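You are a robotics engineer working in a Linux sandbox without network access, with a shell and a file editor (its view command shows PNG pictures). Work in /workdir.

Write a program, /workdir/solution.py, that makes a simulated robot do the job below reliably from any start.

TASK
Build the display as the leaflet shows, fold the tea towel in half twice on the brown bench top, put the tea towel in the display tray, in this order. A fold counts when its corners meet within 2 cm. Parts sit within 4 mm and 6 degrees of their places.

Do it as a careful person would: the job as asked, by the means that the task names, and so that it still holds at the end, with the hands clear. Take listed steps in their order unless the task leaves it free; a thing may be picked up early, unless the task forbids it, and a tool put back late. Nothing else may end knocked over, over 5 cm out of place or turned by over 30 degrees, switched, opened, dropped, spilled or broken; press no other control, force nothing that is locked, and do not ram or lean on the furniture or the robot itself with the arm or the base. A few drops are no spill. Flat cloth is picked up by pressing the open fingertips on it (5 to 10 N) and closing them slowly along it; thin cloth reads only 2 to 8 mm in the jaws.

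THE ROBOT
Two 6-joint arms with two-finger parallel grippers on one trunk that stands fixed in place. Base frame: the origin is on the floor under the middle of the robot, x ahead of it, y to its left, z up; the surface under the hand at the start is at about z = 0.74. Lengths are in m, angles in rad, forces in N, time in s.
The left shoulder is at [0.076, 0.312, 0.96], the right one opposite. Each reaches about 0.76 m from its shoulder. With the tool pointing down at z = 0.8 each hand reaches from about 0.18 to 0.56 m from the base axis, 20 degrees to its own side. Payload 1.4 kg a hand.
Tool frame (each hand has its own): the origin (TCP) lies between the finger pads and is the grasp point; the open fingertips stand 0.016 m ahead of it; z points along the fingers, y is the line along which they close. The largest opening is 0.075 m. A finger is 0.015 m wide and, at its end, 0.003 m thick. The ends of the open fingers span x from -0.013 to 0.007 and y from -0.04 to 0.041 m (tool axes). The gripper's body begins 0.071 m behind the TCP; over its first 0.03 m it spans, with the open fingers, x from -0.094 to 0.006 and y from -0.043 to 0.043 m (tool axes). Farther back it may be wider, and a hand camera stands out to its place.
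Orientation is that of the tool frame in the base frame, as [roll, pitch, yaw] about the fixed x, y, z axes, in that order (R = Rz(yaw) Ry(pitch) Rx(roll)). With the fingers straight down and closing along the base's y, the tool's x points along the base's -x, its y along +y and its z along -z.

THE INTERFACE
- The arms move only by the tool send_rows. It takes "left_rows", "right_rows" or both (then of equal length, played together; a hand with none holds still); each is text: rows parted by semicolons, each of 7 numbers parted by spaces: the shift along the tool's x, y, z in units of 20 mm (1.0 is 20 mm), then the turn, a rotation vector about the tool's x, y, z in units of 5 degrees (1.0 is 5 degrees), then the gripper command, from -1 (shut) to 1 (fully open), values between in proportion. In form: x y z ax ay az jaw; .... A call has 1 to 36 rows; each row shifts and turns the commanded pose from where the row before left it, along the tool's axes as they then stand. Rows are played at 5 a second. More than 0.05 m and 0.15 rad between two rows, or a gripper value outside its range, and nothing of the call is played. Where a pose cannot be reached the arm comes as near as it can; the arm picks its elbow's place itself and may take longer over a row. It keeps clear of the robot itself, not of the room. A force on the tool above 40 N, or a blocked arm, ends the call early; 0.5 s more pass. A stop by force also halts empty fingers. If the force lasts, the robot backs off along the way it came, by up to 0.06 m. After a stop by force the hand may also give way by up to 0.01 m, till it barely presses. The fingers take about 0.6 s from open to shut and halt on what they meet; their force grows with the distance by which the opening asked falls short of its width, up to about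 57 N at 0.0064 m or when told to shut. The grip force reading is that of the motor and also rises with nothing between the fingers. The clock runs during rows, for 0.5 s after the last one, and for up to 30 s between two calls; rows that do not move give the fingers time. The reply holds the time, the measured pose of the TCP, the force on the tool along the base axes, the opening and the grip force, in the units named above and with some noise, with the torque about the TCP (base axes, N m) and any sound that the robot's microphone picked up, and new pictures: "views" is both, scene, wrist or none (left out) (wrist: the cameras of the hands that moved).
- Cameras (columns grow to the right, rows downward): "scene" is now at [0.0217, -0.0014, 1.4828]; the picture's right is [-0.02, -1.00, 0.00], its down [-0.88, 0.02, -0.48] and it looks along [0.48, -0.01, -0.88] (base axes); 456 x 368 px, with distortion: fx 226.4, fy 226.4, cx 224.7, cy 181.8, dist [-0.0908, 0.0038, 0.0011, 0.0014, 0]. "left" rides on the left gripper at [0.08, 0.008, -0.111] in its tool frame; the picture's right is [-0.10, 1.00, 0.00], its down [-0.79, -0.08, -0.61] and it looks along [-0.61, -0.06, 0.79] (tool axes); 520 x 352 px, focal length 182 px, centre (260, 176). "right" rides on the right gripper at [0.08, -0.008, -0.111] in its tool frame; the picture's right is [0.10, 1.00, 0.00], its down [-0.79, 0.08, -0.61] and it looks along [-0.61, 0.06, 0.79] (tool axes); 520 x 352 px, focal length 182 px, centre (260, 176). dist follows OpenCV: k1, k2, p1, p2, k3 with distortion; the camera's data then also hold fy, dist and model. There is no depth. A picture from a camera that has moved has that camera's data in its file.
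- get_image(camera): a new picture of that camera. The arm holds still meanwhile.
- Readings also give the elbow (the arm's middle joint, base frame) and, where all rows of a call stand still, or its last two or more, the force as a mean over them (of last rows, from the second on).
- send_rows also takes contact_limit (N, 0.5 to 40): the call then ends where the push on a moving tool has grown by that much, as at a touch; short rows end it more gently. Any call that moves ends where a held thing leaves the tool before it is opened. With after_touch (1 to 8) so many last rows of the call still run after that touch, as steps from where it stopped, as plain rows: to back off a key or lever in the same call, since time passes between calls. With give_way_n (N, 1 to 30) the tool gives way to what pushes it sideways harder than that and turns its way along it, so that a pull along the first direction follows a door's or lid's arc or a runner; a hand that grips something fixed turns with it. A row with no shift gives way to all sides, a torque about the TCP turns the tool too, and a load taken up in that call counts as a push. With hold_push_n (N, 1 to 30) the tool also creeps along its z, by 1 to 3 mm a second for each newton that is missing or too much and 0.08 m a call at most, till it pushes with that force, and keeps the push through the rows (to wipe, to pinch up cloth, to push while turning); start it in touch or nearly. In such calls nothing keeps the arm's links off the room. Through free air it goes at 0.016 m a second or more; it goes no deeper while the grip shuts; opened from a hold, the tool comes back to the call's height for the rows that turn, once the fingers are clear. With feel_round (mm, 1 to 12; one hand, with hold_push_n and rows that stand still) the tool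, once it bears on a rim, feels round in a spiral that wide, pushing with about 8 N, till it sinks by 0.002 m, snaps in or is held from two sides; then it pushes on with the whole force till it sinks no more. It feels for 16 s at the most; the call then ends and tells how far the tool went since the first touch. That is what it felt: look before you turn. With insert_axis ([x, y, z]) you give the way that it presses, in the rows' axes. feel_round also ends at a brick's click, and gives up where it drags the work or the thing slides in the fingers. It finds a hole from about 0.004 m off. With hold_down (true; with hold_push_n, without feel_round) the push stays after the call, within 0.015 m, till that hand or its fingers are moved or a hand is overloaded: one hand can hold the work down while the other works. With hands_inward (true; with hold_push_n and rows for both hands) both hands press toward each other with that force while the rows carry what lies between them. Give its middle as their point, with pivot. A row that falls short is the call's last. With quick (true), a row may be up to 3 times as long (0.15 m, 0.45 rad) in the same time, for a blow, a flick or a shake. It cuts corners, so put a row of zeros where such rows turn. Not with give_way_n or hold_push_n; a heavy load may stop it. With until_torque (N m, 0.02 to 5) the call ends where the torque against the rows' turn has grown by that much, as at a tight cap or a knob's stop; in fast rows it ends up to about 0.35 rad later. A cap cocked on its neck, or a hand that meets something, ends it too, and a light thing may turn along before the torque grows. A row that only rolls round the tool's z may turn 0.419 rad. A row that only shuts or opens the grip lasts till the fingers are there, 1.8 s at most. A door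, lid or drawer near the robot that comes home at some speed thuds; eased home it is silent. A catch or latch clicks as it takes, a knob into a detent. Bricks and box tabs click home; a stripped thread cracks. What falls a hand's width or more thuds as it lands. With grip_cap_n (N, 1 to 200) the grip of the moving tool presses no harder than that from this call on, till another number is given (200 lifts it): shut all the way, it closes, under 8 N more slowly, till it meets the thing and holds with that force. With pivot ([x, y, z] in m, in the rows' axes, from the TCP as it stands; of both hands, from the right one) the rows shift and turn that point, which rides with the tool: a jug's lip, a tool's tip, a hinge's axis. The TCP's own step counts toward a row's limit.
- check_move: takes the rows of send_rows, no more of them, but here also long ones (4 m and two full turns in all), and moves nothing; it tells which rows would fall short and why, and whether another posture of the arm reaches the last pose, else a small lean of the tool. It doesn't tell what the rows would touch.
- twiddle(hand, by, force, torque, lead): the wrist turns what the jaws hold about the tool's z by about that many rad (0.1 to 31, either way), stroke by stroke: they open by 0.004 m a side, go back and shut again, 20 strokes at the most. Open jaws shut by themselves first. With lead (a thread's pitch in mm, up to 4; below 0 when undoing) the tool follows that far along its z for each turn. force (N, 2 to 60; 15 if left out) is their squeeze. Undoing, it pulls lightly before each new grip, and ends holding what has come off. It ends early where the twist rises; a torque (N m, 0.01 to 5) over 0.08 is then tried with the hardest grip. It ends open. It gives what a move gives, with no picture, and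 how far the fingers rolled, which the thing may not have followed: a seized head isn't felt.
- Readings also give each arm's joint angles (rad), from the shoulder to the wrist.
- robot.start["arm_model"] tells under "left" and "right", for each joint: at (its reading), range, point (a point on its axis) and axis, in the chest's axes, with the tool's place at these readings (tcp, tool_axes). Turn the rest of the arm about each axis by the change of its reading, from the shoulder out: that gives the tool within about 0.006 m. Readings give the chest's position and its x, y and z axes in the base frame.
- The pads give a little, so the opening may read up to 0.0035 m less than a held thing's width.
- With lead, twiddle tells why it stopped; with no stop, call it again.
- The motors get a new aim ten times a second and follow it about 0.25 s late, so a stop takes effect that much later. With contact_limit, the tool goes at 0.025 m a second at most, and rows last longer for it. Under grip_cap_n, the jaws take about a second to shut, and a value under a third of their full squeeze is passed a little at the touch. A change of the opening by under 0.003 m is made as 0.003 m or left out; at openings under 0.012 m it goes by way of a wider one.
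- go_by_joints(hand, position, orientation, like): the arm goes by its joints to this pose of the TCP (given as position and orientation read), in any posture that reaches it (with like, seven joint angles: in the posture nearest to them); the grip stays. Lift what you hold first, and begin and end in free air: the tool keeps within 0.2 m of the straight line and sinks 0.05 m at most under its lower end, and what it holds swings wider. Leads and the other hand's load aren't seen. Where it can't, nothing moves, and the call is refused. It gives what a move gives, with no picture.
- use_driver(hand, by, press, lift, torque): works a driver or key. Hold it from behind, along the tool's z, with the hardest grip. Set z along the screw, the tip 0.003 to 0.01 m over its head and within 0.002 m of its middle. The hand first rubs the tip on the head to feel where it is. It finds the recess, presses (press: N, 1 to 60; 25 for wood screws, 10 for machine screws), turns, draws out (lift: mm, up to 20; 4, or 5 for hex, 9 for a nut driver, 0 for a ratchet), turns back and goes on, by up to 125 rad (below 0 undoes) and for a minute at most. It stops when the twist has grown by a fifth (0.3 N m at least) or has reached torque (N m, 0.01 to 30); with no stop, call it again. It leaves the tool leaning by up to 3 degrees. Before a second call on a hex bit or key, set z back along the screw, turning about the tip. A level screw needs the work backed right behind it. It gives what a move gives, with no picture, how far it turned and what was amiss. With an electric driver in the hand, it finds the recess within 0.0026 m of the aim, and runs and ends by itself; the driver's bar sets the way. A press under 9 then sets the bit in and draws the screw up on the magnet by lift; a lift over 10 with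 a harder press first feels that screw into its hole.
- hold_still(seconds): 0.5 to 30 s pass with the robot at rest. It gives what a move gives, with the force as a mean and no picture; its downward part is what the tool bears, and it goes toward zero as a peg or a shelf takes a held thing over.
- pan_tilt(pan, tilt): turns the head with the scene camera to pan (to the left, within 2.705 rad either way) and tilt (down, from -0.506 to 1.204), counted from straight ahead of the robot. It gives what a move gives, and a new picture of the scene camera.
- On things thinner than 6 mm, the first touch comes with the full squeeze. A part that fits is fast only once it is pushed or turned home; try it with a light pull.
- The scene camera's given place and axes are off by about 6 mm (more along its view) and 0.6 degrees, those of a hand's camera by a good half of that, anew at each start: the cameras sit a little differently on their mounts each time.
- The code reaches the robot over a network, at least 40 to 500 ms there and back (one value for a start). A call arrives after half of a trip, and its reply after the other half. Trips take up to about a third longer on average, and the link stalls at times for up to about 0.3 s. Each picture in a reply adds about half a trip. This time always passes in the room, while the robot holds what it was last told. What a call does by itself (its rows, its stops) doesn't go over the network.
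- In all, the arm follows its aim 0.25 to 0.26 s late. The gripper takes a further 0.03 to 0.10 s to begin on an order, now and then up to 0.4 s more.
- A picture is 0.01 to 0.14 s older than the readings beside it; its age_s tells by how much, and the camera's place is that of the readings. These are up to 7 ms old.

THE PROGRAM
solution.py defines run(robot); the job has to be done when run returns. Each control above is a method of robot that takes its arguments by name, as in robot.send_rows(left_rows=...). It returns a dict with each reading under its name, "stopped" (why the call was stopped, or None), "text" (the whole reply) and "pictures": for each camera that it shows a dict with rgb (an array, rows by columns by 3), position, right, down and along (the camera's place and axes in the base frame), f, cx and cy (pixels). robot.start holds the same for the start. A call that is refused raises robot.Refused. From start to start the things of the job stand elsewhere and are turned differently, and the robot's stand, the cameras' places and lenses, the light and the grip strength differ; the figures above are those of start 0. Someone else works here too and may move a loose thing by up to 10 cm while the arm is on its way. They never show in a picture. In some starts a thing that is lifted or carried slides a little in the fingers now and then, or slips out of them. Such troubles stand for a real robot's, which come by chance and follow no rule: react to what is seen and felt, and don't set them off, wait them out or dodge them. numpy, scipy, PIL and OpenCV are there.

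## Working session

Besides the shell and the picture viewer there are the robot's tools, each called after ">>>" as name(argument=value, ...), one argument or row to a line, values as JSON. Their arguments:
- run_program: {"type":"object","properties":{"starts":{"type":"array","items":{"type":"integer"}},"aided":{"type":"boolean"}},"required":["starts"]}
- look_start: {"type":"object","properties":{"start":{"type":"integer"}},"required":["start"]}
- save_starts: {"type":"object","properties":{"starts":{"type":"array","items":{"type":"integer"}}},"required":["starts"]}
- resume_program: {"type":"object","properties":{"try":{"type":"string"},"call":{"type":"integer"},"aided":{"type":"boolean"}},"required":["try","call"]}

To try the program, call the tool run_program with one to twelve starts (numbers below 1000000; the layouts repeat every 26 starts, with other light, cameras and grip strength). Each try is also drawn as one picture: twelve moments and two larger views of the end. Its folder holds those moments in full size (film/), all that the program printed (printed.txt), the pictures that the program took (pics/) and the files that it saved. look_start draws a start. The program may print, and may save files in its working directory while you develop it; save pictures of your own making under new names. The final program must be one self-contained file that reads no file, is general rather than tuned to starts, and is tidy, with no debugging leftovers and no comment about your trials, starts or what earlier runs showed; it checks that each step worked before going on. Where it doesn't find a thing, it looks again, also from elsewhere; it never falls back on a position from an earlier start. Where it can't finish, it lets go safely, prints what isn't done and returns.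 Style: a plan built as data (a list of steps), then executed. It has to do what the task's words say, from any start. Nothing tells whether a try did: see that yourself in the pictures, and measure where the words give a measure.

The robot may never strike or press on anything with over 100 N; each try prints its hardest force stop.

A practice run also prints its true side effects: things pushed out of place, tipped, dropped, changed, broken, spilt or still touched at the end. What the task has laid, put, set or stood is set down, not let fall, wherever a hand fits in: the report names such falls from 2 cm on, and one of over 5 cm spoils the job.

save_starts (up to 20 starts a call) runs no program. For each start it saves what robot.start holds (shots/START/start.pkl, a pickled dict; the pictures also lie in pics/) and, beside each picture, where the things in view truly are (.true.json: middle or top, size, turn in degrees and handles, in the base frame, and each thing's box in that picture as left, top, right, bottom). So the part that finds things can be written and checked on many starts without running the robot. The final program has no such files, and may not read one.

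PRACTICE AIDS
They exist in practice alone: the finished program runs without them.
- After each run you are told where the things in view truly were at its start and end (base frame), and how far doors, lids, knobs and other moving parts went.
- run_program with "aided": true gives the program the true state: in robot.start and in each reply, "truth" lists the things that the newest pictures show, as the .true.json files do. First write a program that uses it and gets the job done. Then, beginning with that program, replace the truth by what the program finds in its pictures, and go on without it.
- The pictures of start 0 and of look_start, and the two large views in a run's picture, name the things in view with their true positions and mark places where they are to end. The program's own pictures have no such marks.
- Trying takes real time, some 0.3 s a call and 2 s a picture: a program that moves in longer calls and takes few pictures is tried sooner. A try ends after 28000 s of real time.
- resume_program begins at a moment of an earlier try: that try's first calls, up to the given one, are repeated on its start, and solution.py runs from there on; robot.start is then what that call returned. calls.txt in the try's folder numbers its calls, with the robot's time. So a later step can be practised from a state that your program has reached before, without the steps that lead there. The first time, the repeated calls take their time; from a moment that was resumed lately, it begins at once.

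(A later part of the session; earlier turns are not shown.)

```bash
cd /workdir && cat src/a_kin.py src/c_solid.py src/d_view.py src/e_belief.py
```

```text
import time
from functools import cache

import cv2
import numpy as np
from scipy import ndimage
from scipy.spatial import ConvexHull
from scipy.spatial.transform import Rotation

UP = np.array([0.0, 0.0, 1.0])
SIDE = {"left": -1.0, "right": 1.0}
Q_LOW = np.array([-2.583, -1.535, 0.035, -1.535, 0.035, -2.059])
Q_HIGH = np.array([3.019, 2.059, 3.054, 1.535, 3.106, 2.059])
TOOL_AT_ZERO = np.array([[0.0, 0, 1], [0, 1, 0], [-1, 0, 0]])
WRIST_TO_TCP = np.array([0.044, 0.0, 0.1663])
UPPER, FORE, FORE_BEND, WRIST = 0.264, 0.25224, 0.24017, 0.074


def unit(v):
    v = np.asarray(v, float)
    return v / np.linalg.norm(v)


def rot(v):
    return cv2.Rodrigues(np.asarray(v, float))[0]


def rotvec(R):
    return Rotation.from_matrix(R).as_rotvec()


def rx(a):
    c, s = np.cos(a), np.sin(a)
    return np.array([[1, 0, 0], [0, c, -s], [0, s, c]])


def ry(a):
    c, s = np.cos(a), np.sin(a)
    return np.array([[c, 0, s], [0, 1, 0], [-s, 0, c]])


def rz(a):
    c, s = np.cos(a), np.sin(a)
    return np.array([[c, -s, 0], [s, c, 0], [0, 0, 1]])


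def pose(p=(0, 0, 0), R=None):
    T = np.eye(4)
    T[:3, 3] = p
    if R is not None:
        T[:3, :3] = R
    return T


def inv(T):
    return pose(-T[:3, :3].T @ T[:3, 3], T[:3, :3].T)


def apply(T, pts):
    return np.asarray(pts, float) @ T[:3, :3].T + T[:3, 3]


def shifted(T, d):
    return pose(T[:3, 3] + d, T[:3, :3])


def wrap(a):
    return (a + np.pi) % (2 * np.pi) - np.pi


def tool_axes(heading, tilt=0.0):
    """Fingers down, the camera looking along `heading`; `tilt` swings the fingers that way."""
    return rz(heading) @ ry(np.pi / 2 - tilt) @ TOOL_AT_ZERO


def arm_base(side):
    return np.array([0.06, -0.3 * SIDE[side], 0.96])


def links(side, q):
    """Shoulder, elbow, wrist joint, wrist centre and the tool's pose for six joint angles."""
    s = SIDE[side]
    A = rz(s * q[0])
    shoulder = arm_base(side) + A[:, 0] * 0.02
    elbow = shoulder + A @ np.array([np.sin(q[1]), 0, np.cos(q[1])]) * UPPER
    a = q[1] + q[2] - FORE_BEND
    joint = elbow + A @ np.array([np.sin(a), 0, np.cos(a)]) * FORE
    B = A @ ry(q[1] + q[2] + q[3] - np.pi / 2)
    centre = joint + B[:, 0] * WRIST
    R = B @ rz(-s * (q[4] - np.pi / 2)) @ rx(s * q[5]) @ TOOL_AT_ZERO
    return shoulder, elbow, joint, centre, pose(centre + R @ WRIST_TO_TCP, R)


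def fk(side, q):
    return links(side, q)[4]


def ik(side, T):
    """Elbow-up joint angles for a tool pose, or None where the arm is too short."""
    s = SIDE[side]
    R = T[:3, :3]
    w = T[:3, 3] - R @ WRIST_TO_TCP - arm_base(side)
    azimuth = np.arctan2(w[1], w[0])
    M = rz(-azimuth) @ R @ TOOL_AT_ZERO.T
    pitch = np.arctan2(-M[2, 0], M[0, 0])
    yaw = np.arcsin(np.clip(M[1, 0], -1, 1))
    roll = np.arctan2(-M[1, 2], M[1, 1])
    r = np.hypot(w[0], w[1]) - 0.02 - WRIST * np.cos(pitch)
    z = w[2] + WRIST * np.sin(pitch)
    c = (r * r + z * z - UPPER ** 2 - FORE ** 2) / (2 * UPPER * FORE)
    if abs(c) > 1:
        return None
    bend = np.arccos(c)
    q1 = np.arctan2(r, z) - np.arctan2(FORE * np.sin(bend), UPPER + FORE * np.cos(bend))
    q2 = bend + FORE_BEND
    return np.array([s * azimuth, q1, q2, pitch + np.pi / 2 - q1 - q2, np.pi / 2 - s * yaw, s * roll])


def blend(A, B, t):
    R = rot(rotvec(B[:3, :3] @ A[:3, :3].T) * t) @ A[:3, :3]
    return pose(A[:3, 3] + (B[:3, 3] - A[:3, 3]) * t, R)


def gap(A, B):
    """Distance and angle between two poses."""
    return np.linalg.norm(A[:3, 3] - B[:3, 3]), np.linalg.norm(rotvec(A[:3, :3].T @ B[:3, :3]))


def line(A, B, stride=0.025, turn=0.1):
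    d, a = gap(A, B)
    n = max(1, int(np.ceil(max(d / stride, a / turn))))
    return [blend(A, B, (k + 1) / n) for k in range(n)]


def heading_of(v):
    return np.arctan2(v[1], v[0])


class Solid:
    """A convex body, given by its corners."""

    def __init__(self, corners):
        self.corners = np.asarray(corners, float)
        hull = ConvexHull(self.corners)
        self.planes = np.unique(hull.equations.round(6) + 0.0, axis=0)
        self.edges = [self.corners[np.delete(face, k)] for i, face in enumerate(hull.simplices)
                      for k, j in enumerate(hull.neighbors[i])
                      if j > i and hull.equations[i, :3] @ hull.equations[j, :3] < 0.999]
        self.skin = np.vstack([np.linspace(a, b, 2 + min(30, int(np.linalg.norm(b - a) / 0.008))) for a, b in self.edges])
        self.middle = (self.corners.min(0) + self.corners.max(0)) / 2
        self.radius = np.linalg.norm(self.corners - self.middle, axis=1).max()

    def distance(self, P):
        return (P @ self.planes[:, :3].T + self.planes[:, 3]).max(-1)

    def hides(self, eye, P, grow):
        """Which points lie in or behind this body, grown a little, as seen from the eye."""
        start = self.planes[:, :3] @ eye + self.planes[:, 3] - grow
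        slope = (P - eye) @ self.planes[:, :3].T
        cut = -start / np.where(np.abs(slope) < 1e-12, 1e-12, slope)
        enter = np.where(slope < 0, cut, 0).max(1)
        leave = np.where(slope >= 0, cut, 1).min(1)
        return np.maximum(enter, 0) < np.minimum(leave, 1)


def slabs(*layers):
    """The hull of rectangles, each given as (x0, x1, y0, y1, z)."""
    return Solid([[x, y, z] for x0, x1, y0, y1, z in layers for x in (x0, x1) for y in (y0, y1)])


def box(x, y, z0, z1):
    return slabs((-x / 2, x / 2, -y / 2, y / 2, z0), (-x / 2, x / 2, -y / 2, y / 2, z1))


def frame_along(a, b):
    """A pose at a whose z axis points to b."""
    z = unit(np.subtract(b, a))
    x = unit(np.cross([0, 1, 0] if abs(z[1]) < 0.9 else [1, 0, 0], z))
    return pose(a, np.column_stack([x, np.cross(z, x), z]))


def rod(a, b, radius, sides=8):
    angles = (np.arange(sides) + 0.5) * 2 * np.pi / sides
    ring = radius * np.c_[np.cos(angles), np.sin(angles), 0 * angles]
    return Solid(apply(frame_along(a, b), np.r_[ring, ring + UP * np.linalg.norm(np.subtract(b, a))]))


def placed(solids, T):
    return [(solid, T) for solid in solids]


def clearance(first, second, enough=0.03):
    """The least distance between two lists of placed solids, counted up to `enough`."""
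    if not first or not second:
        return enough
    A, B = ([(apply(T, s.middle), s.radius) for s, T in group] for group in (first, second))
    apart = np.linalg.norm(np.array([c for c, _ in A])[:, None] - np.array([c for c, _ in B]), axis=2)
    apart -= np.array([r for _, r in A])[:, None] + np.array([r for _, r in B])
    least = enough
    for i, j in zip(*np.nonzero(apart < enough)):
        (a, Ta), (b, Tb) = first[i], second[j]
        D = inv(Tb) @ Ta
        if b.distance(apply(D, a.middle)) - a.radius < least:
            least = min(least, b.distance(apply(D, a.skin)).min(), a.distance(apply(inv(D), b.skin)).min())
    return least


FINGER = [slabs((-0.005, 0.005, 0, 0.003, 0.016), (-0.052, 0.005, 0, 0.014, -0.034), (-0.052, 0.005, 0, 0.022, -0.066)),
          slabs((-0.052, -0.040, 0, 0.014, -0.034), (-0.094, -0.040, 0, 0.024, -0.052), (-0.094, 0.005, 0, 0.024, -0.069))]
FINGERS = {1: FINGER, -1: [Solid(s.corners * [1, -1, 1]) for s in FINGER]}
PALM = [slabs((-0.092, 0.002, -0.042, 0.042, -0.061), (-0.088, -0.004, -0.042, 0.042, -0.088)),
        slabs((-0.095, -0.060, -0.016, 0.016, -0.090), (-0.095, -0.060, -0.016, 0.016, -0.112)),
        rod([-0.044, 0, -0.088], [-0.044, 0, -0.200], 0.032, 10)]
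LENS = {side: [rod([0.075, -0.008 * s, -0.105], [0.093, -0.008 * s, -0.128], 0.017, 6),
               rod([-0.02, 0, -0.125], [0.085, -0.008 * s, -0.118], 0.005, 4)] for side, s in SIDE.items()}
UPPER_ARM = rod([0, 0, -0.03], [0, 0, UPPER + 0.03], 0.05, 6)
FOREARM = rod([0, 0, -0.03], [0, 0, FORE + 0.03], 0.045, 6)
WRIST_MOTOR = slabs((-WRIST - 0.03, 0.032, -0.036, 0.036, 0.028), (-0.035, 0.032, -0.032, 0.032, 0.098))


def fingers(T, width):
    return [(s, T @ pose([0, sign * width / 2, 0])) for sign in FINGERS for s in FINGERS[sign]]


def hand_solids(side, T, width):
    return fingers(T, width) + placed(PALM + LENS[side], T)


def link_solids(side, q):
    shoulder, elbow, joint, centre, _ = links(side, q)
    wrist = pose(centre, rz(SIDE[side] * q[0]) @ ry(q[1] + q[2] + q[3] - np.pi / 2))
    return [(WRIST_MOTOR, wrist), (FOREARM, frame_along(elbow, joint)), (UPPER_ARM, frame_along(shoulder, elbow))]


# Colours against the bench's own, as means and widths of blueness, pinkness and log brightness.
COLOURS = {
    "bench": ((0.02, 0.0, 0.03), (0.09, 0.04, 0.22)),
    "pine": ((-0.04, -0.17, 0.42), (0.10, 0.06, 0.22)),
    "khaki": ((0.27, -0.10, 0.35), (0.08, 0.04, 0.25)),
    "cream": ((0.50, -0.03, 0.65), (0.11, 0.05, 0.28)),
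    "green": ((0.60, -0.16, -0.28), (0.12, 0.06, 0.35)),
    "dark wood": ((-0.13, 0.0, -0.67), (0.13, 0.07, 0.2)),
    "pink": ((0.05, 0.85, -0.15), (0.2, 0.3, 0.35)),
    "blue": ((0.95, 0.10, 0.35), (0.22, 0.08, 0.3)),
    "grey": ((0.52, 0.02, -0.6), (0.12, 0.05, 0.35)),
}


def sample(image, uv):
    """Bilinear samples of an image at an array of pixels."""
    flat = np.asarray(uv, np.float32).reshape(-1, 2)
    grid = np.r_[flat, np.zeros((512 - len(flat) % 512, 2), np.float32)].reshape(-1, 512, 2)
    out = cv2.remap(image, grid, None, cv2.INTER_LINEAR, borderMode=cv2.BORDER_REPLICATE)
    return out.reshape((-1,) + image.shape[2:])[:len(flat)].reshape(uv.shape[:-1] + image.shape[2:])


def stated_pose(picture):
    axes = np.array([picture["right"], picture["down"], picture["along"]], float).T
    return pose(picture["position"], Rotation.from_matrix(axes).as_matrix())


class View:
    """A picture with the lens that took it and the frame of its camera."""

    def __init__(self, picture, camera):
        self.rgb = np.asarray(picture["rgb"], np.float32)
        self.height, self.width = self.rgb.shape[:2]
        self.camera = camera
        self.f = np.array([picture["f"], picture.get("fy", picture["f"])], float)
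        self.centre = np.array([picture["cx"], picture["cy"]], float) - 0.5
        self.dist = np.asarray(picture.get("dist", np.zeros(5)), float)
        self.slopes, self.tints, self.shades = {}, {}, None

    @property
    def T(self):
        return self.camera.T

    def pixels(self, P):
        """Pixels of points given in the camera's frame."""
        xy = np.where(P[..., 2:] > 0.01, P[..., :2] / np.maximum(P[..., 2:], 0.01), 9.0)
        if self.dist.any():
            k1, k2, p1, p2, k3 = self.dist
            x, y = xy[..., 0], xy[..., 1]
            r2 = np.minimum(x * x + y * y, 3.0)
            k = 1 + r2 * (k1 + r2 * (k2 + r2 * k3))
            xy = np.stack([x * k + 2 * p1 * x * y + p2 * (r2 + 2 * x * x),
                           y * k + p1 * (r2 + 2 * y * y) + 2 * p2 * x * y], -1)
        return xy * self.f + self.centre

    def project(self, P):
        return self.pixels(apply(inv(self.T), P))

    def on_level(self, uv, z):
        """Where the rays through these pixels meet a level plane."""
        K = np.array([[self.f[0], 0, self.centre[0]], [0, self.f[1], self.centre[1]], [0, 0, 1]])
        xy = cv2.undistortPoints(np.asarray(uv, float).reshape(-1, 1, 2), K, self.dist).reshape(-1, 2)
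        T = self.T
        d = np.c_[xy, np.ones(len(xy))] @ T[:3, :3].T
        return T[:3, 3] + d * ((z - T[2, 3]) / np.minimum(d[:, 2], -1e-3))[:, None]

    def shows(self, uv, border=3):
        return ((uv > border) & (uv < np.array([self.width, self.height]) - 1 - border)).all(-1)

    def across(self, P, tangents):
        """Pixels of edge points in the camera's frame, and the edges' normals in the picture."""
        uv = self.pixels(P)
        t = self.pixels(P + tangents * 1e-3) - uv
        t /= np.linalg.norm(t, axis=-1, keepdims=True) + 1e-9
        return uv, np.stack([-t[..., 1], t[..., 0]], -1)

    def contrast(self, uv, normals, blur):
        """How fast the colour changes along and across the normals, per pixel."""
        if blur not in self.slopes:
            smooth = cv2.GaussianBlur(self.rgb, (0, 0), blur)
            self.slopes[blur] = [cv2.Sobel(smooth, cv2.CV_32F, dx, 1 - dx, ksize=1) / 2 for dx in (1, 0)]
        gx, gy = (sample(g, uv) for g in self.slopes[blur])
        nx, ny = normals[..., :1], normals[..., 1:]
        return np.linalg.norm(gx * nx + gy * ny, axis=-1), np.linalg.norm(gx * ny - gy * nx, axis=-1)

    def tones(self):
        """Blueness, pinkness and log brightness of each pixel against the bench's."""
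        if self.shades is None:
            r, g, b = np.moveaxis(np.log(cv2.GaussianBlur(self.rgb, (0, 0), 0.7) + 4), -1, 0)
            tones = np.dstack([b - r, r + b - 2 * g, g])
            uv = self.project(lattice((0.2, 0.9), (-0.7, 0.7), (BENCH_Z, BENCH_Z), (70, 140, 1)))
            seen = sample(tones, uv[self.shows(uv)])
            wood = np.array([-0.73, -0.01, 4.55], np.float32)
            for width in (0.09, 0.06):
                brown = (np.abs(seen - wood) < (0.22, width, 0.7)).all(1)
                if brown.sum() > 40:
                    wood = np.median(seen[brown], 0)
            self.shades = tones - wood
        return self.shades

    def tint(self, colour):
        """For each pixel, how likely it has this colour rather than another."""
        if not self.tints:
            odds = {name: (1 + (((self.tones() - np.float32(mean)) / np.float32(width)) ** 2).sum(-1) / 8) ** -5.5
                    for name, (mean, width) in COLOURS.items()}
            total = sum(odds.values()) + 0.004
            self.tints = {name: value / total for name, value in odds.items()}
        return self.tints[colour]


def step(d):
    """The pose of a small shift and turn."""
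    return pose(d[:3], rot(d[3:]))


def twist_map(T):
    """Turns a small shift and turn in a frame's own axes into a twist in the base frame."""
    R = T[:3, :3]
    return np.block([[R, np.cross(T[:3, 3], R.T).T], [np.zeros((3, 3)), R]])


def spread(mm, degrees):
    """A covariance from standard deviations along and about the three axes."""
    return np.diag(np.r_[np.ones(3) * mm / 1000, np.ones(3) * np.radians(degrees)] ** 2)


class Frame:
    """A pose that hangs on a parent frame and is known up to six small errors."""

    def __init__(self, belief, parent, local, doubt):
        self.belief, self.parent, self.local = belief, parent, local
        self.slot = belief.enrol(self)
        belief.forget(self, doubt)

    @property
    def T(self):
        return self.parent.T @ self.local if self.parent else self.local

    def twist(self):
        J = self.parent.twist() if self.parent else np.zeros((6, len(self.belief.cov)))
        J[:, self.slot] += twist_map(self.T)
        return J

    def nudge(self, d):
        self.local = self.local @ step(d)

    def reset(self, parent, T, doubt):
        self.parent, self.local = parent, inv(parent.T) @ T if parent else T
        self.belief.forget(self, doubt)


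class Joints(Frame):
    """The tool's frame as the joints give it; its six errors are their offsets."""

    def __init__(self, belief, side, q):
        self.side, self.q = side, q
        base = Frame(belief, None, pose(), spread(15, 0.05))
        super().__init__(belief, base, np.zeros(6), np.diag(np.radians([0.25, 1, 1.7, 3, 1.2, 2.5]) ** 2))
        belief.assume(np.linalg.solve(twist_map(self.T), self.twist())[:3], 0.003)

    @property
    def T(self):
        return self.parent.T @ fk(self.side, self.q + self.local)

    def twist(self):
        J, back = self.parent.twist(), inv(self.T)
        for k in range(6):
            D = self.parent.T @ fk(self.side, self.q + self.local + np.eye(6)[k] * 1e-6) @ back
            J[:, self.slot.start + k] = np.r_[D[:3, 3], D[2, 1], D[0, 2], D[1, 0]] / 1e-6
        return J

    def nudge(self, d):
        self.local = self.local + d


def edge_errors(view, C, points, uv, normals):
    """How far model points miss their measured edges, and how that changes with the model's pose."""
    P = apply(C, points)
    here = view.pixels(P)
    slide = np.stack([((view.pixels(P + C[:3, k] * 1e-5) - here) * normals).sum(1) / 1e-5 for k in range(3)], 1)
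    return ((uv - here) * normals).sum(1), np.c_[slide, np.cross(points, slide)]


class Belief:
    """One Gaussian over the errors of all frames: arms, cameras and things."""

    def __init__(self):
        self.frames, self.cov = [], np.zeros((0, 0))

    def enrol(self, frame):
        self.frames.append(frame)
        self.cov = np.pad(self.cov, (0, 6))
        return slice(len(self.cov) - 6, len(self.cov))

    def forget(self, frame, doubt, keep=0.0):
        """Keeps only a share of what is known about a frame's own error, and adds doubt."""
        self.cov[frame.slot] *= keep
        self.cov[:, frame.slot] *= keep
        self.cov[frame.slot, frame.slot] += doubt

    def assume(self, A, sigma):
        """Takes it that the errors, weighed by the rows of A, cancel to within sigma."""
        PA = self.cov @ A.T
        self.cov = self.cov - PA @ np.linalg.solve(A @ PA + np.eye(len(A)) * sigma ** 2, PA.T)

    def lever(self, frame, other):
        """How the errors move a frame against another one, in its own axes."""
        return np.linalg.solve(twist_map(frame.T), frame.twist() - other.twist())

    def between(self, frame, other):
        A = self.lever(frame, other)
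        return A @ self.cov @ A.T

    def fuse(self, view, frame, match, limit=np.inf):
        """Takes measured edges in, unless they surprise by more than the limit."""
        before = [f.local for f in self.frames]
        prior, x = np.linalg.inv(self.cov), np.zeros(len(self.cov))
        for _ in range(4):
            r, G = edge_errors(view, inv(view.T) @ frame.T, match.points, match.uv, match.normals)
            A, W = self.lever(frame, view.camera), match.weights[:, None]
            H = prior + A.T @ (G.T @ (G * W)) @ A
            dx = np.linalg.solve(H, A.T @ ((G * W).T @ r) - prior @ x)
            x += dx
            for f in self.frames:
                f.nudge(dx[f.slot])
        self.surprise = x @ prior @ x
        if not self.surprise < limit:
            for f, local in zip(self.frames, before):
                f.local = local
            return False
        cov = np.linalg.inv(H)
        self.cov = (cov + cov.T) / 2
        return True
```

```bash
cd /workdir && cat src/f_shapes.py src/g_match.py
```

```text
def stroke(a, b, radius=0.0, spacing=0.005):
    """Edge points along a line, as rows of place, tangent and the radius of a rod around it."""
    length = np.linalg.norm(np.subtract(b, a))
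    count = max(2, round((length - 0.004) / spacing))
    t = np.linspace(0.002 / length, 1 - 0.002 / length, 2 * count + 1)[1::2, None]
    return np.c_[a + np.subtract(b, a) * t, np.tile([*unit(np.subtract(b, a)), radius], (count, 1))]


def circle(T, size, radius=0.0, count=16):
    a = np.arange(count) * 2 * np.pi / count
    out = np.c_[np.cos(a), np.sin(a), 0 * a]
    return np.c_[apply(T, out * size), np.cross(UP, out) @ T[:3, :3].T, np.full(count, radius)]


def loop(x, y0, y1, z, spacing=0.005):
    corners = [(-x, y0, z), (x, y0, z), (x, y1, z), (-x, y1, z)]
    return np.vstack([stroke(corners[k - 1], corners[k], 0, spacing) for k in range(4)])


def creases(solid, spacing=0.005):
    return np.vstack([stroke(a, b, 0, spacing) for a, b in solid.edges])


def dowel_edges(z0, z1):
    return np.vstack([stroke((0, 0, z0), (0, 0, z1), s * DOWEL, 0.004) for s in (-1, 1)])


def lattice(x, y, z, counts):
    axes = [np.linspace(low, high, n) for (low, high), n in zip((x, y, z), counts)]
    return np.stack(np.meshgrid(*axes), -1).reshape(-1, 3)


class Shape:
    """A kind of thing in its own frame (origin under its middle): bodies, edges, colour and ways to rest."""

    def __init__(self, solids, edges, colour, core, rests=()):
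        self.solids, self.edges, self.colour, self.core = solids, np.vstack(edges), colour, core
        self.corners = np.vstack([s.corners for s in solids])
        self.middle = (self.corners.min(0) + self.corners.max(0)) / 2
        self.rests = [pose([0, 0, -(self.corners @ R[2]).min()], R) for R in (np.eye(3), *rests)]

    def outline(self, eye):
        """The edge points that the shape itself does not hide from an eye, and their tangents."""
        P, tangents = self.edges[:, :3], self.edges[:, 3:6]
        aside = np.cross(tangents, P - eye)
        P = P + aside * self.edges[:, 6:] / (np.linalg.norm(aside, axis=1, keepdims=True) + 1e-9)
        seen = ~np.any([s.hides(eye, P, -0.0009) for s in self.solids], 0)
        return P[seen], tangents[seen]


BENCH_Z = 0.74
DOWEL = 0.006
RAIL_Y, RAIL_Z, HOLE_X = 0.150, 0.028, 0.060
RING = pose([0, 0, 0.057], rx(np.pi / 2))
FLAT = (rx(np.pi / 2), rx(-np.pi / 2))
LABEL_BODY, SIGN_BODY, BLOCK_BODY = box(0.07, 0.012, 0, 0.046), box(0.17, 0.02, 0, 0.05), box(0.17, 0.05, 0, 0.022)

LABEL = Shape([LABEL_BODY], [creases(LABEL_BODY, 0.004)], "cream",
              lattice((-0.03, 0.03), (-0.003, 0.003), (0.004, 0.042), (5, 2, 3)), FLAT)
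SIGN = Shape([SIGN_BODY], [creases(SIGN_BODY), circle(pose([0, 0, 0.05]), 0.0064)], "green",
             lattice((-0.08, 0.08), (-0.006, 0.006), (0.004, 0.046), (8, 2, 2)), FLAT)
BLOCK = Shape([BLOCK_BODY], [creases(BLOCK_BODY)], "khaki",
              lattice((-0.08, 0.08), (-0.02, 0.02), (0.004, 0.018), (8, 2, 2)))
POST = Shape([rod((0, 0, 0), (0, 0, 0.11), DOWEL, 12)],
             [dowel_edges(0, 0.11)] + [circle(pose([0, 0, z]), 0.0053, 0, 12) for z in (0, 0.11)], "dark wood",
             lattice((0, 0), (0, 0), (0.005, 0.105), (1, 1, 14)), FLAT[:1])
HOOP = Shape([rod((0, -0.004, 0.057), (0, 0.004, 0.057), 0.03, 16), rod((0, 0, 0), (0, 0, 0.028), DOWEL, 12)],
             [circle(RING, 0.027, s * 0.004, 36) for s in (-1, 1)] + [dowel_edges(0, 0.028), circle(pose(), 0.0053, 0, 12)],
             "pink", circle(RING, 0.015, 0, 12)[:, :3], FLAT)
TRAY = Shape([box(0.235, 0.324, 0, 0.005)] + [
    slabs((x0, x1, y0, y1, 0), (x0, x1, y0, y1, RAIL_Z)) for x0, x1, y0, y1 in (
        (-0.1175, 0.1175, 0.132, 0.162), (-0.1175, 0.1175, -0.162, -0.156),
        (-0.1175, -0.1115, -0.162, 0.162), (0.1115, 0.1175, -0.162, 0.162))],
    [loop(0.1175, -0.162, 0.162, z, 0.012) for z in (0, RAIL_Z)] + [loop(0.1115, -0.156, 0.132, RAIL_Z, 0.012)]
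    + [loop(0.036, RAIL_Y - 0.0066, RAIL_Y + 0.0066, RAIL_Z, 0.004)]
    + [circle(pose([s * HOLE_X, RAIL_Y, RAIL_Z]), 0.0063) for s in (-1, 1)], "pine",
    lattice((-0.1, 0.1), (-0.145, 0.125), (0.015, 0.015), (5, 6, 1)))
LEAFLET = Shape([slabs((-0.21, 0.21, -0.097, 0.097, 0), (-0.21, 0.21, -0.004, 0.004, 0.265))],
                [loop(0.21, -0.097, 0.097, 0, 0.01)]
                + [stroke((x, y, 0), (x, y / 2, 0.135), 0, 0.01) for x in (-0.21, 0.21) for y in (-0.097, 0.097)],
                "cream", lattice((-0.2, 0.2), (-0.08, 0.08), (0.03, 0.03), (10, 3, 1)))
BENCH = [(slabs((0.1, 1.1, -1.0, 1.0, BENCH_Z - 0.1), (0.1, 1.1, -1.0, 1.0, BENCH_Z - 0.004)), pose())]
BEAM = [(slabs((-0.12, 0.158, -0.42, 0.42, 0.815), (-0.12, 0.158, -0.42, 0.42, 0.892)), pose()),
        (rod((-0.03, 0, 0.89), (-0.03, 0, 1.45), 0.05), pose())]


def hidden(eye, P, screens):
    """Which points lie behind any of the screens: placed solids, each with a margin."""
    out = np.zeros(len(P), bool)
    if len(P):
        middle = P.mean(0)
        ray, size = middle - eye, np.linalg.norm(P - middle, axis=1).max()
        for solid, T, grow in screens:
            c = apply(T, solid.middle) - eye
            if np.linalg.norm(c - ray * np.clip(c @ ray / (ray @ ray), 0, 1)) < solid.radius + size + grow:
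                back = inv(T)
                out |= solid.hides(apply(back, eye), apply(back, P), grow)
    return out


def in_sight(view, shape, T, screens):
    """The edge points and tangents of a placed shape that the picture should show."""
    eye = view.T[:3, 3]
    P, tangents = shape.outline(apply(inv(T), eye))
    world = apply(T, P)
    keep = view.shows(view.project(world)) & ~hidden(eye, world, screens)
    return P[keep], tangents[keep]


def rate(view, shape, T, steps, screens, blur):
    """How well edges and colour fit the picture after each of these small steps from T."""
    P, tangents = in_sight(view, shape, T, screens)
    if len(P) < 8:
        return np.zeros(len(steps))
    every = 1 + len(P) // 90
    P, tangents = P[::every], tangents[::every]
    core = shape.core[~hidden(view.T[:3, 3], apply(T, shape.core), screens)]
    C = inv(view.T) @ T
    R = C[:3, :3] @ Rotation.from_rotvec(steps[:, 3:]).as_matrix()
    t = apply(C, steps[:, :3])[:, None]
    uv, normals = view.across(P @ R.transpose(0, 2, 1) + t, tangents @ R.transpose(0, 2, 1))
    along, aside = view.contrast(uv, normals, blur)
    score = (np.tanh(np.maximum(along - aside, 0) * (blur + 0.6) / 25) * view.shows(uv)).mean(1)
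    if len(core):
        uv = view.pixels(core @ R.transpose(0, 2, 1) + t)
        score += 0.7 * (sample(view.tint(shape.colour), uv) * view.shows(uv)).mean(1)
    return score


def anneal(view, shape, T, doubt, screens):
    """Searches round T, as far as the doubt goes, for the pose that fits the picture best."""
    rng = np.random.default_rng(0)
    mean, cov, weigh = np.zeros(6), doubt, np.linalg.inv(doubt)
    for blur, count in ((2.0, 900), (2.0, 400), (1.2, 400), (1.2, 300), (0.7, 300)):
        steps = rng.standard_normal((count, 6)) @ np.linalg.cholesky(cov).T
        steps[0] = 0
        score = rate(view, shape, T @ step(mean), steps, screens, blur)
        score -= 0.004 * np.einsum("ni,ij,nj->n", steps + mean, weigh, steps + mean)
        best = steps[np.argsort(-score)[:25]]
        mean, cov = mean + best[:3].mean(0), 0.8 * np.cov(best.T) + 0.1 * cov
    return T @ step(mean)


class Match:
    """A shape's edges as found in a picture, starting from a pose near the true one."""

    def __init__(self, view, shape, T, doubt, screens):
        self.T, self.quality, self.count, self.score, self.good = T, 0.0, 0, 0.0, False
        prior, x = np.linalg.inv(doubt), np.zeros(6)
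        for reach in (4, 3, 2, 1.5):
            self.points, tangents = in_sight(view, shape, self.T, screens)
            if len(self.points) < 8:
                self.count = 0
                return
            C = inv(view.T) @ self.T
            uv, self.normals = view.across(apply(C, self.points), tangents @ C[:3, :3].T)
            self.uv, trust = self.nearest_edges(view, uv, self.normals, reach)
            self.count = len(uv)
            worth = min(1.0, 60 / self.count) / 0.6 ** 2
            for _ in range(3):
                r, G = edge_errors(view, inv(view.T) @ self.T, self.points, self.uv, self.normals)
                self.weights = worth * trust / (1 + (r / (0.3 * reach)) ** 2)
                W = self.weights[:, None]
                dx = np.linalg.solve(prior + G.T @ (G * W), (G * W).T @ r - prior @ x)
                self.T, x = self.T @ step(dx), x + dx
        self.quality = np.mean((np.abs(r) < 0.8) * np.minimum(1, 2 * trust))
        self.score = rate(view, shape, self.T, np.zeros((1, 6)), screens, 0.7)[0]
        self.good = self.count >= 15 and self.quality > 0.45 and self.score > 0.6

    @staticmethod
    def nearest_edges(view, uv, normals, reach):
        """The likeliest edge along each normal, and how far it can be trusted."""
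        offsets = np.arange(-reach - 0.5, reach + 0.6, 0.5)
        line = uv[:, None] + normals[:, None] * offsets[:, None]
        beside = np.c_[normals[:, 1], -normals[:, 0]][:, None] * 0.8
        along, aside = np.mean([view.contrast(line + k * beside, normals[:, None], 0.6) for k in (-1, 0, 1)], 0)
        inner = along[:, 1:-1]
        peaks = (inner >= along[:, :-2]) & (inner > along[:, 2:]) & (inner > 1.3 * aside[:, 1:-1])
        merit = peaks * np.sqrt(inner) * np.exp(-0.5 * (offsets[1:-1] / reach) ** 2)
        rows, k = np.arange(len(uv)), merit.argmax(1) + 1
        a, b, c = along[rows, k - 1], along[rows, k], along[rows, k + 1]
        shift = offsets[k] + 0.5 * np.clip(0.5 * (a - c) / np.minimum(a - 2 * b + c, -1e-6), -1, 1)
        return uv + normals * shift[:, None], (merit.max(1) > 0) * np.clip((b - 3) / 15, 0, 1)
```

```bash
cd /workdir && cat src/h_rig.py src/i_world.py
```

```text
OPENING = 0.075
DEAD_BAND = np.radians([[-0.53, -1.45, -0.9, -0.9, -0.7, -0.7], [0.5, 1.2, 0.6, 0.7, 0.6, 0.65]])
BACKLASH = np.radians([0.16, 0, 0, 0, 0, 0])
SLACK = spread(1.5, 0.35)


class Trouble(Exception):
    """A step did not work out."""


def jaw_for(width):
    return float(np.clip(2 * width / OPENING - 1, -1, 1))


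def motor_pose(reply, side):
    return pose(reply[side + "_position"], Rotation.from_euler("xyz", reply[side + "_orientation"]).as_matrix())


def joint_readings(reply, side):
    """The six joint angles, taken from the tool's pose where that gives them more finely."""
    q = np.delete(np.array(reply[side + "_joint angles"], float), 2)
    finer = ik(side, motor_pose(reply, side))
    return finer if finer is not None and np.abs(finer - q).max() < 0.004 else q


class Arm:
    """One arm: what its motors report, the aim that it was last given, and its calibrated frames."""

    def __init__(self, side, belief, start):
        self.side, self.belief = side, belief
        self.joints = Joints(belief, side, joint_readings(start, side))
        self.hand = Frame(belief, self.joints, pose(), SLACK)
        mount = inv(motor_pose(start, side)) @ stated_pose(start["pictures"][side])
        self.camera = Frame(belief, self.hand, mount, spread(3.0, 0.4))
        self.aim, self.aim_known, self.jaw, self.holding = self.q, True, 1.0, 0.0
        self.band, self.way, self.turned = DEAD_BAND.copy(), np.zeros(6), self.q
        self.read(start)

    @property
    def q(self):
        return self.joints.q

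    @property
    def tool(self):
        return self.hand.T

    def read(self, reply):
        """Takes new readings; the farther the arm has gone, the less is known of its slack."""
        motors = joint_readings(reply, self.side)
        q = self.turned = np.clip(self.turned, motors - BACKLASH, motors + BACKLASH)
        gone = np.linalg.norm(q - self.q)
        if gone > 0.003:
            keep = np.exp(-gone / 0.7)
            self.hand.local = blend(pose(), self.hand.local, keep)
            self.belief.forget(self.hand, SLACK * (1.02 - keep ** 2), keep)
        self.joints.q = q
        self.width = reply[self.side + "_gripper_width"]
        self.force = np.array(reply[self.side + "_contact_force"])

    def solve(self, T):
        """The motor readings at which the tool truly stands at T, or None."""
        q = ik(self.side, inv(self.joints.parent.T) @ T @ inv(self.hand.local))
        return None if q is None else q - self.joints.local

    def need(self, T):
        q = self.solve(T)
        if q is None:
            raise Trouble(f"the {self.side} arm cannot reach {T[:3, 3].round(3)}")
        return q

    def ease(self, T):
        """How far (rad) the arm stays from its limits and from full stretch with the tool at T."""
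        q = self.solve(T)
        if q is None:
            return -1.0
        return min((q - Q_LOW).min(), (Q_HIGH - q).min(), 0.5 * (q[2] - FORE_BEND - 0.15))

    def comfort(self, T):
        """Rates a pose: higher away from the limits and with a straighter wrist."""
        ease = self.ease(T)
        return ease if ease < 0 else min(ease, 0.35) - 0.05 * np.abs(self.solve(T)[4:] - (np.pi / 2, 0)).sum()

    def tool_at(self, q):
        return self.joints.parent.T @ fk(self.side, q + self.joints.local) @ self.hand.local

    def solids(self, q, width):
        """The hand's and the links' solids at these joint angles; the upper arm comes last."""
        base = self.joints.parent.T
        return (hand_solids(self.side, self.tool_at(q), width)
                + [(s, base @ T) for s, T in link_solids(self.side, q + self.joints.local)])

    def aims_for(self, qs):
        """Aims that lead each joint by its friction band, so that the arm itself follows qs."""
        aims, here, self.way = [], self.q, np.zeros(6)
        idle = np.radians(0.12)
        lead = np.clip(self.aim - self.q, self.band[0] + idle, self.band[1] - idle)
        for q in qs:
            going = np.abs(q - here) > np.radians(0.07)
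            way = np.where(going, np.sign(q - here), self.way)
            self.way, self.turned = way, np.where(way != self.way, here, self.turned)
            here = np.where(going, q, here)
            aims.append(here + np.where(self.way == 0, lead, np.where(self.way > 0, self.band[1], self.band[0])))
        return aims

    def learn(self):
        """After a move through free air, the lead of each joint that was to move shows its band's edge."""
        for edge, way in enumerate((-1, 1)):
            change = np.where(self.way == way, self.aim - self.q - self.band[edge], 0)
            self.band[edge] += change
            self.band[1 - edge] += 0.4 * change
        self.band = np.clip(self.band, DEAD_BAND - np.radians(0.9), DEAD_BAND + np.radians(0.9))


class Rig:
    """Both arms and the calls that move them."""

    def __init__(self, robot, belief):
        self.robot = robot
        self.arm = {side: Arm(side, belief, robot.start) for side in SIDE}
        self.stopped, self.text = None, ""

    def take(self, reply):
        for arm in self.arm.values():
            arm.read(reply)
        self.stopped, self.text = reply["stopped"], reply["text"]
        return reply

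    def rows_for(self, aims, jaws):
        """Joint aims and jaw commands, cut into steps that the robot accepts."""
        count = max(len(a) for a in aims.values())
        tracks, rows = {}, {side: [] for side in aims}
        for side, a in aims.items():
            arm = self.arm[side]
            j = list(jaws.get(side, [arm.jaw]))
            tracks[side] = [np.r_[arm.aim, arm.jaw]] + [np.r_[a[min(k, len(a) - 1)], j[min(k, len(j) - 1)]]
                                                        for k in range(count)]
        for k in range(count):
            gaps = [gap(fk(side, t[k]), fk(side, t[k + 1])) for side, t in tracks.items()]
            parts = 1 + int(max(max(d / 0.042, a / 0.13) for d, a in gaps))
            for side, t in tracks.items():
                rows[side] += list(np.linspace(t[k], t[k + 1], parts + 1)[1:])
        return rows

    def play(self, aims, jaws=None, **options):
        """Sends joint aims, one list per arm. Returns whether all of them were played."""
        rows = self.rows_for(aims, jaws or {})
        for first in range(0, len(rows[next(iter(rows))]), 36):
            text = {}
            for side in rows:
                poses = [fk(side, self.arm[side].aim)] + [fk(side, row) for row in rows[side][first:first + 36]]
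                lines = []
                for A, B, row in zip(poses, poses[1:], rows[side][first:]):
                    D = inv(A) @ B
                    numbers = [*(D[:3, 3] / 0.02), *(rotvec(D[:3, :3]) / np.radians(5)), np.clip(row[6], -1, 1)]
                    lines.append(" ".join(f"{v:.5f}" for v in numbers))
                text[side + "_rows"] = "; ".join(lines)
            self.take(self.robot.send_rows(**text, **options))
            for side in rows:
                arm, last = self.arm[side], rows[side][first:first + 36][-1]
                arm.aim, arm.jaw = last[:6], last[6]
                if self.stopped or "hold_push_n" in options:
                    arm.aim, arm.aim_known = arm.q, False
            if self.stopped:
                return False
        return True

    def resync(self, side):
        """Gives the arm its own place as its aim, after a call that left the aim unknown."""
        arm = self.arm[side]
        q, M = arm.q, fk(side, arm.q)
        angles = Rotation.from_matrix(M[:3, :3]).as_euler("xyz")
        self.take(self.robot.go_by_joints(hand=side, position=M[:3, 3].tolist(), orientation=angles.tolist(),
                                          like=np.insert(q, 2, 0.0).tolist()))
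        arm.aim, arm.aim_known, arm.band = q, True, DEAD_BAND.copy()

    def track(self, paths, jaws=None, free=True, **options):
        """Moves the arms through lists of joint angles; `free` says that they touch nothing."""
        aims = {side: self.arm[side].aims_for(qs) for side, qs in paths.items()}
        done = self.play({side: a + a[-1:] for side, a in aims.items()}, jaws, **options)
        if done and free:
            for side in paths:
                self.arm[side].learn()
        return done

    def follow(self, paths, **options):
        """Moves the tools through lists of poses."""
        return self.track({side: [self.arm[side].need(T) for T in poses] for side, poses in paths.items()}, **options)

    def move(self, side, T, stride=0.02, turn=0.1, **options):
        return self.follow({side: line(self.arm[side].tool, T, stride, turn)}, **options)

    def settle(self, goals, within=0.001, tries=4):
        """Corrects small misses of the tools in free air."""
        for _ in range(tries):
            off = {side: [T] for side, T in goals.items() if np.dot(gap(self.arm[side].tool, T), (1, 0.06)) > within}
            if not off:
                return
            self.follow(off)

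    def set_jaws(self, widths, rows=1, rest=3, **options):
        jaws = {s: np.linspace(self.arm[s].jaw, jaw_for(w), rows + 1)[1:] for s, w in widths.items()}
        return self.play({s: [self.arm[s].aim] * (rows + rest) for s in widths}, jaws, **options)


STANDING = spread(np.array([12, 12, 0.7]), np.array([0.3, 0.3, 6]))
SEATED = spread(np.array([0.6, 0.6, 0.6]), np.array([1.2, 1.2, 4]))
FINGERTIP = np.array([0.0047, 0.002, 0.0164])


class Thing(Frame):
    """A rigid thing in the room."""

    def __init__(self, belief, name, shape):
        super().__init__(belief, None, pose(), STANDING)
        self.name, self.shape, self.known, self.play = name, shape, False, STANDING

    def put(self, parent, T, doubt, play):
        """Believes the thing to be at T, fixed to a parent; `play` is how far it may come to shift there."""
        self.reset(parent, T, doubt)
        self.known, self.play = True, play

    @property
    def solids(self):
        return placed(self.shape.solids, self.T) if self.known else []

    @property
    def middle(self):
        return apply(self.T, self.shape.middle)


def doubt_about(point, R, doubt, T):
    """A doubt given about a point along the axes R, in the axes of a thing at T."""
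    A = np.linalg.solve(twist_map(T), twist_map(pose(point, R)))
    return A @ doubt @ A.T


class Sighting:
    """Points of a frame and the pixels at which they were seen."""

    def __init__(self, points, uv):
        self.points, self.uv = np.repeat(points, 2, 0), np.repeat(uv, 2, 0)
        self.normals, self.weights = np.tile(np.eye(2), (len(uv), 1)), np.full(2 * len(uv), 1 / 0.4 ** 2)


class World:
    """What is known of the robot and the things around it, and how pictures add to that."""

    def __init__(self, robot):
        self.belief = Belief()
        self.rig = Rig(robot, self.belief)
        self.arm = self.rig.arm
        self.neck = Frame(self.belief, None, stated_pose(robot.start["pictures"]["scene"]), spread(0.5, 0.05))
        self.head = Frame(self.belief, self.neck, pose(), spread(np.array([6, 6, 10]), 0.6))
        self.things = [Thing(self.belief, name, shape) for name, shape in (
            ("leaflet", LEAFLET), ("tray", TRAY), ("post block", BLOCK), ("sign", SIGN), ("label", LABEL),
            ("hoop", HOOP), ("first post", POST), ("second post", POST))]
        self.leaflet, self.tray, self.block, self.sign, self.label, self.hoop, *self.posts = self.things
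        self.towel = None

    def picture(self, camera):
        picture = self.rig.robot.get_image(camera=camera)["pictures"][camera]
        return View(picture, self.head if camera == "scene" else self.arm[camera].camera)

    def turn_head(self, pan, tilt):
        picture = self.rig.take(self.rig.robot.pan_tilt(pan=pan, tilt=tilt))["pictures"]["scene"]
        self.neck.local = stated_pose(picture)
        return View(picture, self.head)

    def screens(self, view, thing=None):
        """Everything that can hide a thing in this view."""
        out = [(s, T, 0.001) for other in self.things if other is not thing for s, T in other.solids]
        out += [(s, T, 0.004) for s, T in BEAM[:1]]
        for arm in self.arm.values():
            if view.camera is arm.camera:
                out += [(s, T, 0.002) for s, T in fingers(arm.tool, arm.width) + placed(PALM, arm.tool)]
            else:
                out += [(s, T, 0.004) for s, T in arm.solids(arm.q, arm.width)]
        return out

    def sight_fingertips(self, side):
        """Calibrates where the hand's camera sits from its open fingertips before a light wall."""
        arm, view = self.arm[side], self.picture(side)
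        tips = np.array([FINGERTIP * (1, s, 1) + (0, s * arm.width / 2, 0) for s in (-1, 1)])
        grey, found = view.rgb.mean(2), []
        offsets = np.stack(np.meshgrid(*[np.arange(-14, 14, 0.25)] * 2), -1)
        for tip in tips:
            guess, back = view.project(apply(arm.tool, [tip, tip - (0.01, 0, 0.02)]))
            patch = sample(grey, guess + offsets)
            labels, _ = ndimage.label(patch < (np.percentile(patch, 3) + np.percentile(patch, 70)) / 2)
            finger = offsets[labels == 1 + np.bincount(labels.ravel(), minlength=2)[1:].argmax()]
            if not len(finger):
                return False
            reach = finger @ unit(guess - back)
            found.append(guess + finger[reach > reach.max() - 0.6].mean(0))
        return self.belief.fuse(view, arm.hand, Sighting(tips, np.array(found)), 20)

    def see(self, view, thing):
        """Refines the pose of a thing near where it is believed. Returns whether it was recognised, None if hidden."""
        shape, screens = thing.shape, self.screens(view, thing)
        if not thing.known or len(in_sight(view, shape, thing.T, screens)[0]) < 15:
            return None
        doubt = self.belief.between(thing, view.camera) + spread(0.7, 0.4)
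        match = Match(view, shape, anneal(view, shape, thing.T, 2 * doubt, screens), doubt, screens)
        if match.quality < 0.75:
            wide = doubt + thing.play
            moved = Match(view, shape, anneal(view, shape, thing.T, wide, screens), wide, screens)
            if moved.good and moved.score > match.score + 0.12 and moved.quality > match.quality + 0.05:
                self.belief.forget(thing, thing.play, 1.0)
                match = moved
        if match.good and not self.belief.fuse(view, thing, match, 35):
            self.belief.forget(thing, thing.play, 1.0)
            return self.belief.fuse(view, thing, match, 70)
        return match.good

    def seeds(self, view, thing, rest, near, radius):
        """Spots on the bench where the picture has the colour of a thing that rests this way."""
        shape, cell = thing.shape, 0.005
        z = BENCH_Z + apply(rest, shape.middle)[2]
        xs, ys = np.arange(0.12, 0.95, cell), np.arange(-0.85, 0.85, cell)
        P = np.stack(np.meshgrid(xs, ys, [z], indexing="ij"), -1).reshape(-1, 3)
        uv = view.project(P)
        tint, blue = (sample(view.tint(colour), uv) * view.shows(uv) for colour in (shape.colour, "blue"))
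        size = 0.15 * np.ptp(shape.corners, axis=0).max() / cell
        blobs = (ndimage.gaussian_filter((tint - blue).reshape(len(xs), -1), size)
                 - 1.8 * ndimage.gaussian_filter(tint.reshape(len(xs), -1), 4 * size))
        peaks = ((blobs == ndimage.maximum_filter(blobs, 7)) & (blobs > 0.02)).ravel()
        peaks = np.nonzero(peaks & (np.linalg.norm(P[:, :2] - near[:2], axis=1) < radius))[0]
        peaks = peaks[~hidden(view.T[:3, 3], P[peaks], self.screens(view, thing))]
        return P[peaks[np.argsort(-blobs.ravel()[peaks])[:10]]]

    def find(self, view, thing, near, radius, any_way=False, seeds=None):
        """Searches a part of the bench for a thing. Returns whether it was found."""
        shape, screens, guesses = thing.shape, self.screens(view, thing), []
        size = np.ptp(shape.corners, axis=0).max()
        shifts = lattice((-0.12 * size, 0.12 * size), (-0.12 * size, 0.12 * size), (0, 0), (7, 7, 1))
        for rest in shape.rests if any_way else shape.rests[:1]:
            for seed in self.seeds(view, thing, rest, near, radius) if seeds is None else seeds:
                tries = []
                for yaw in np.radians(np.arange(0, 360, 12)):
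                    T = pose(R=rz(yaw)) @ rest
                    T = shifted(T, seed - apply(T, shape.middle))
                    scores = rate(view, shape, T, np.c_[shifts @ T[:3, :3], 0 * shifts], screens, 2.0)
                    tries.append((scores.max(), shifted(T, shifts[scores.argmax()])))
                guesses += sorted(tries, key=lambda guess: -guess[0])[:3]
        best, others = None, [s for other in self.things if other is not thing and not other.parent for s in other.solids]
        for _, T in sorted(guesses, key=lambda guess: -guess[0])[:6]:
            play = doubt_about(apply(T, shape.middle), np.eye(3), STANDING, T)
            doubt = play + doubt_about(apply(T, shape.middle), np.eye(3), spread(np.array([30 * size] * 2 + [2]), 0.5), T)
            T = anneal(view, shape, T, doubt, screens)
            half_turn = pose(T[:3, 3]) @ pose(R=rz(np.pi)) @ pose(-T[:3, 3])
            for start in (T, half_turn @ T) if shape is TRAY else (T,):
                match = Match(view, shape, start, doubt, screens)
                if match.good and match.score > 0.8 and (best is None or match.score > best[0].score) and (
                        any_way or clearance(placed(shape.solids, match.T), others) > -0.004):
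                    best = match, doubt, play
        if best is None:
            return False
        thing.put(None, best[0].T, *best[1:])
        self.belief.fuse(view, thing, best[0])
        return True

    def cloth_map(self, view, cell):
        """The bench from above: places, how blue each one is, and whether the picture shows it."""
        xs, ys = np.arange(0.1, 0.9, cell), np.arange(-0.8, 0.7, cell)
        P = np.stack(np.meshgrid(xs, ys, [BENCH_Z + 0.002], indexing="ij"), -1)[:, :, 0]
        uv = view.project(P)
        shown = view.shows(uv)
        shown[shown] = ~hidden(view.T[:3, 3], P[shown], self.screens(view))
        return P, uv, shown

    def find_towel(self, view):
        """Finds the towel's rough outline as the largest patch with its blue in it."""
        P, uv, shown = self.cloth_map(view, 0.004)
        blue = (sample(view.tint("blue"), uv) > 0.6) & shown
        pale = ndimage.binary_opening((sample(view.tones(), uv)[..., 0] > 0.33) & shown)
        labels, count = ndimage.label(pale & ndimage.binary_dilation(blue, iterations=4))
        votes = np.bincount(labels[blue], minlength=count + 2)[1:]
        if votes.max() < 300:
            return False
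        self.towel = cv2.convexHull(P[labels == 1 + votes.argmax()][:, :2].astype(np.float32))[:, 0].astype(float)
        return True
```

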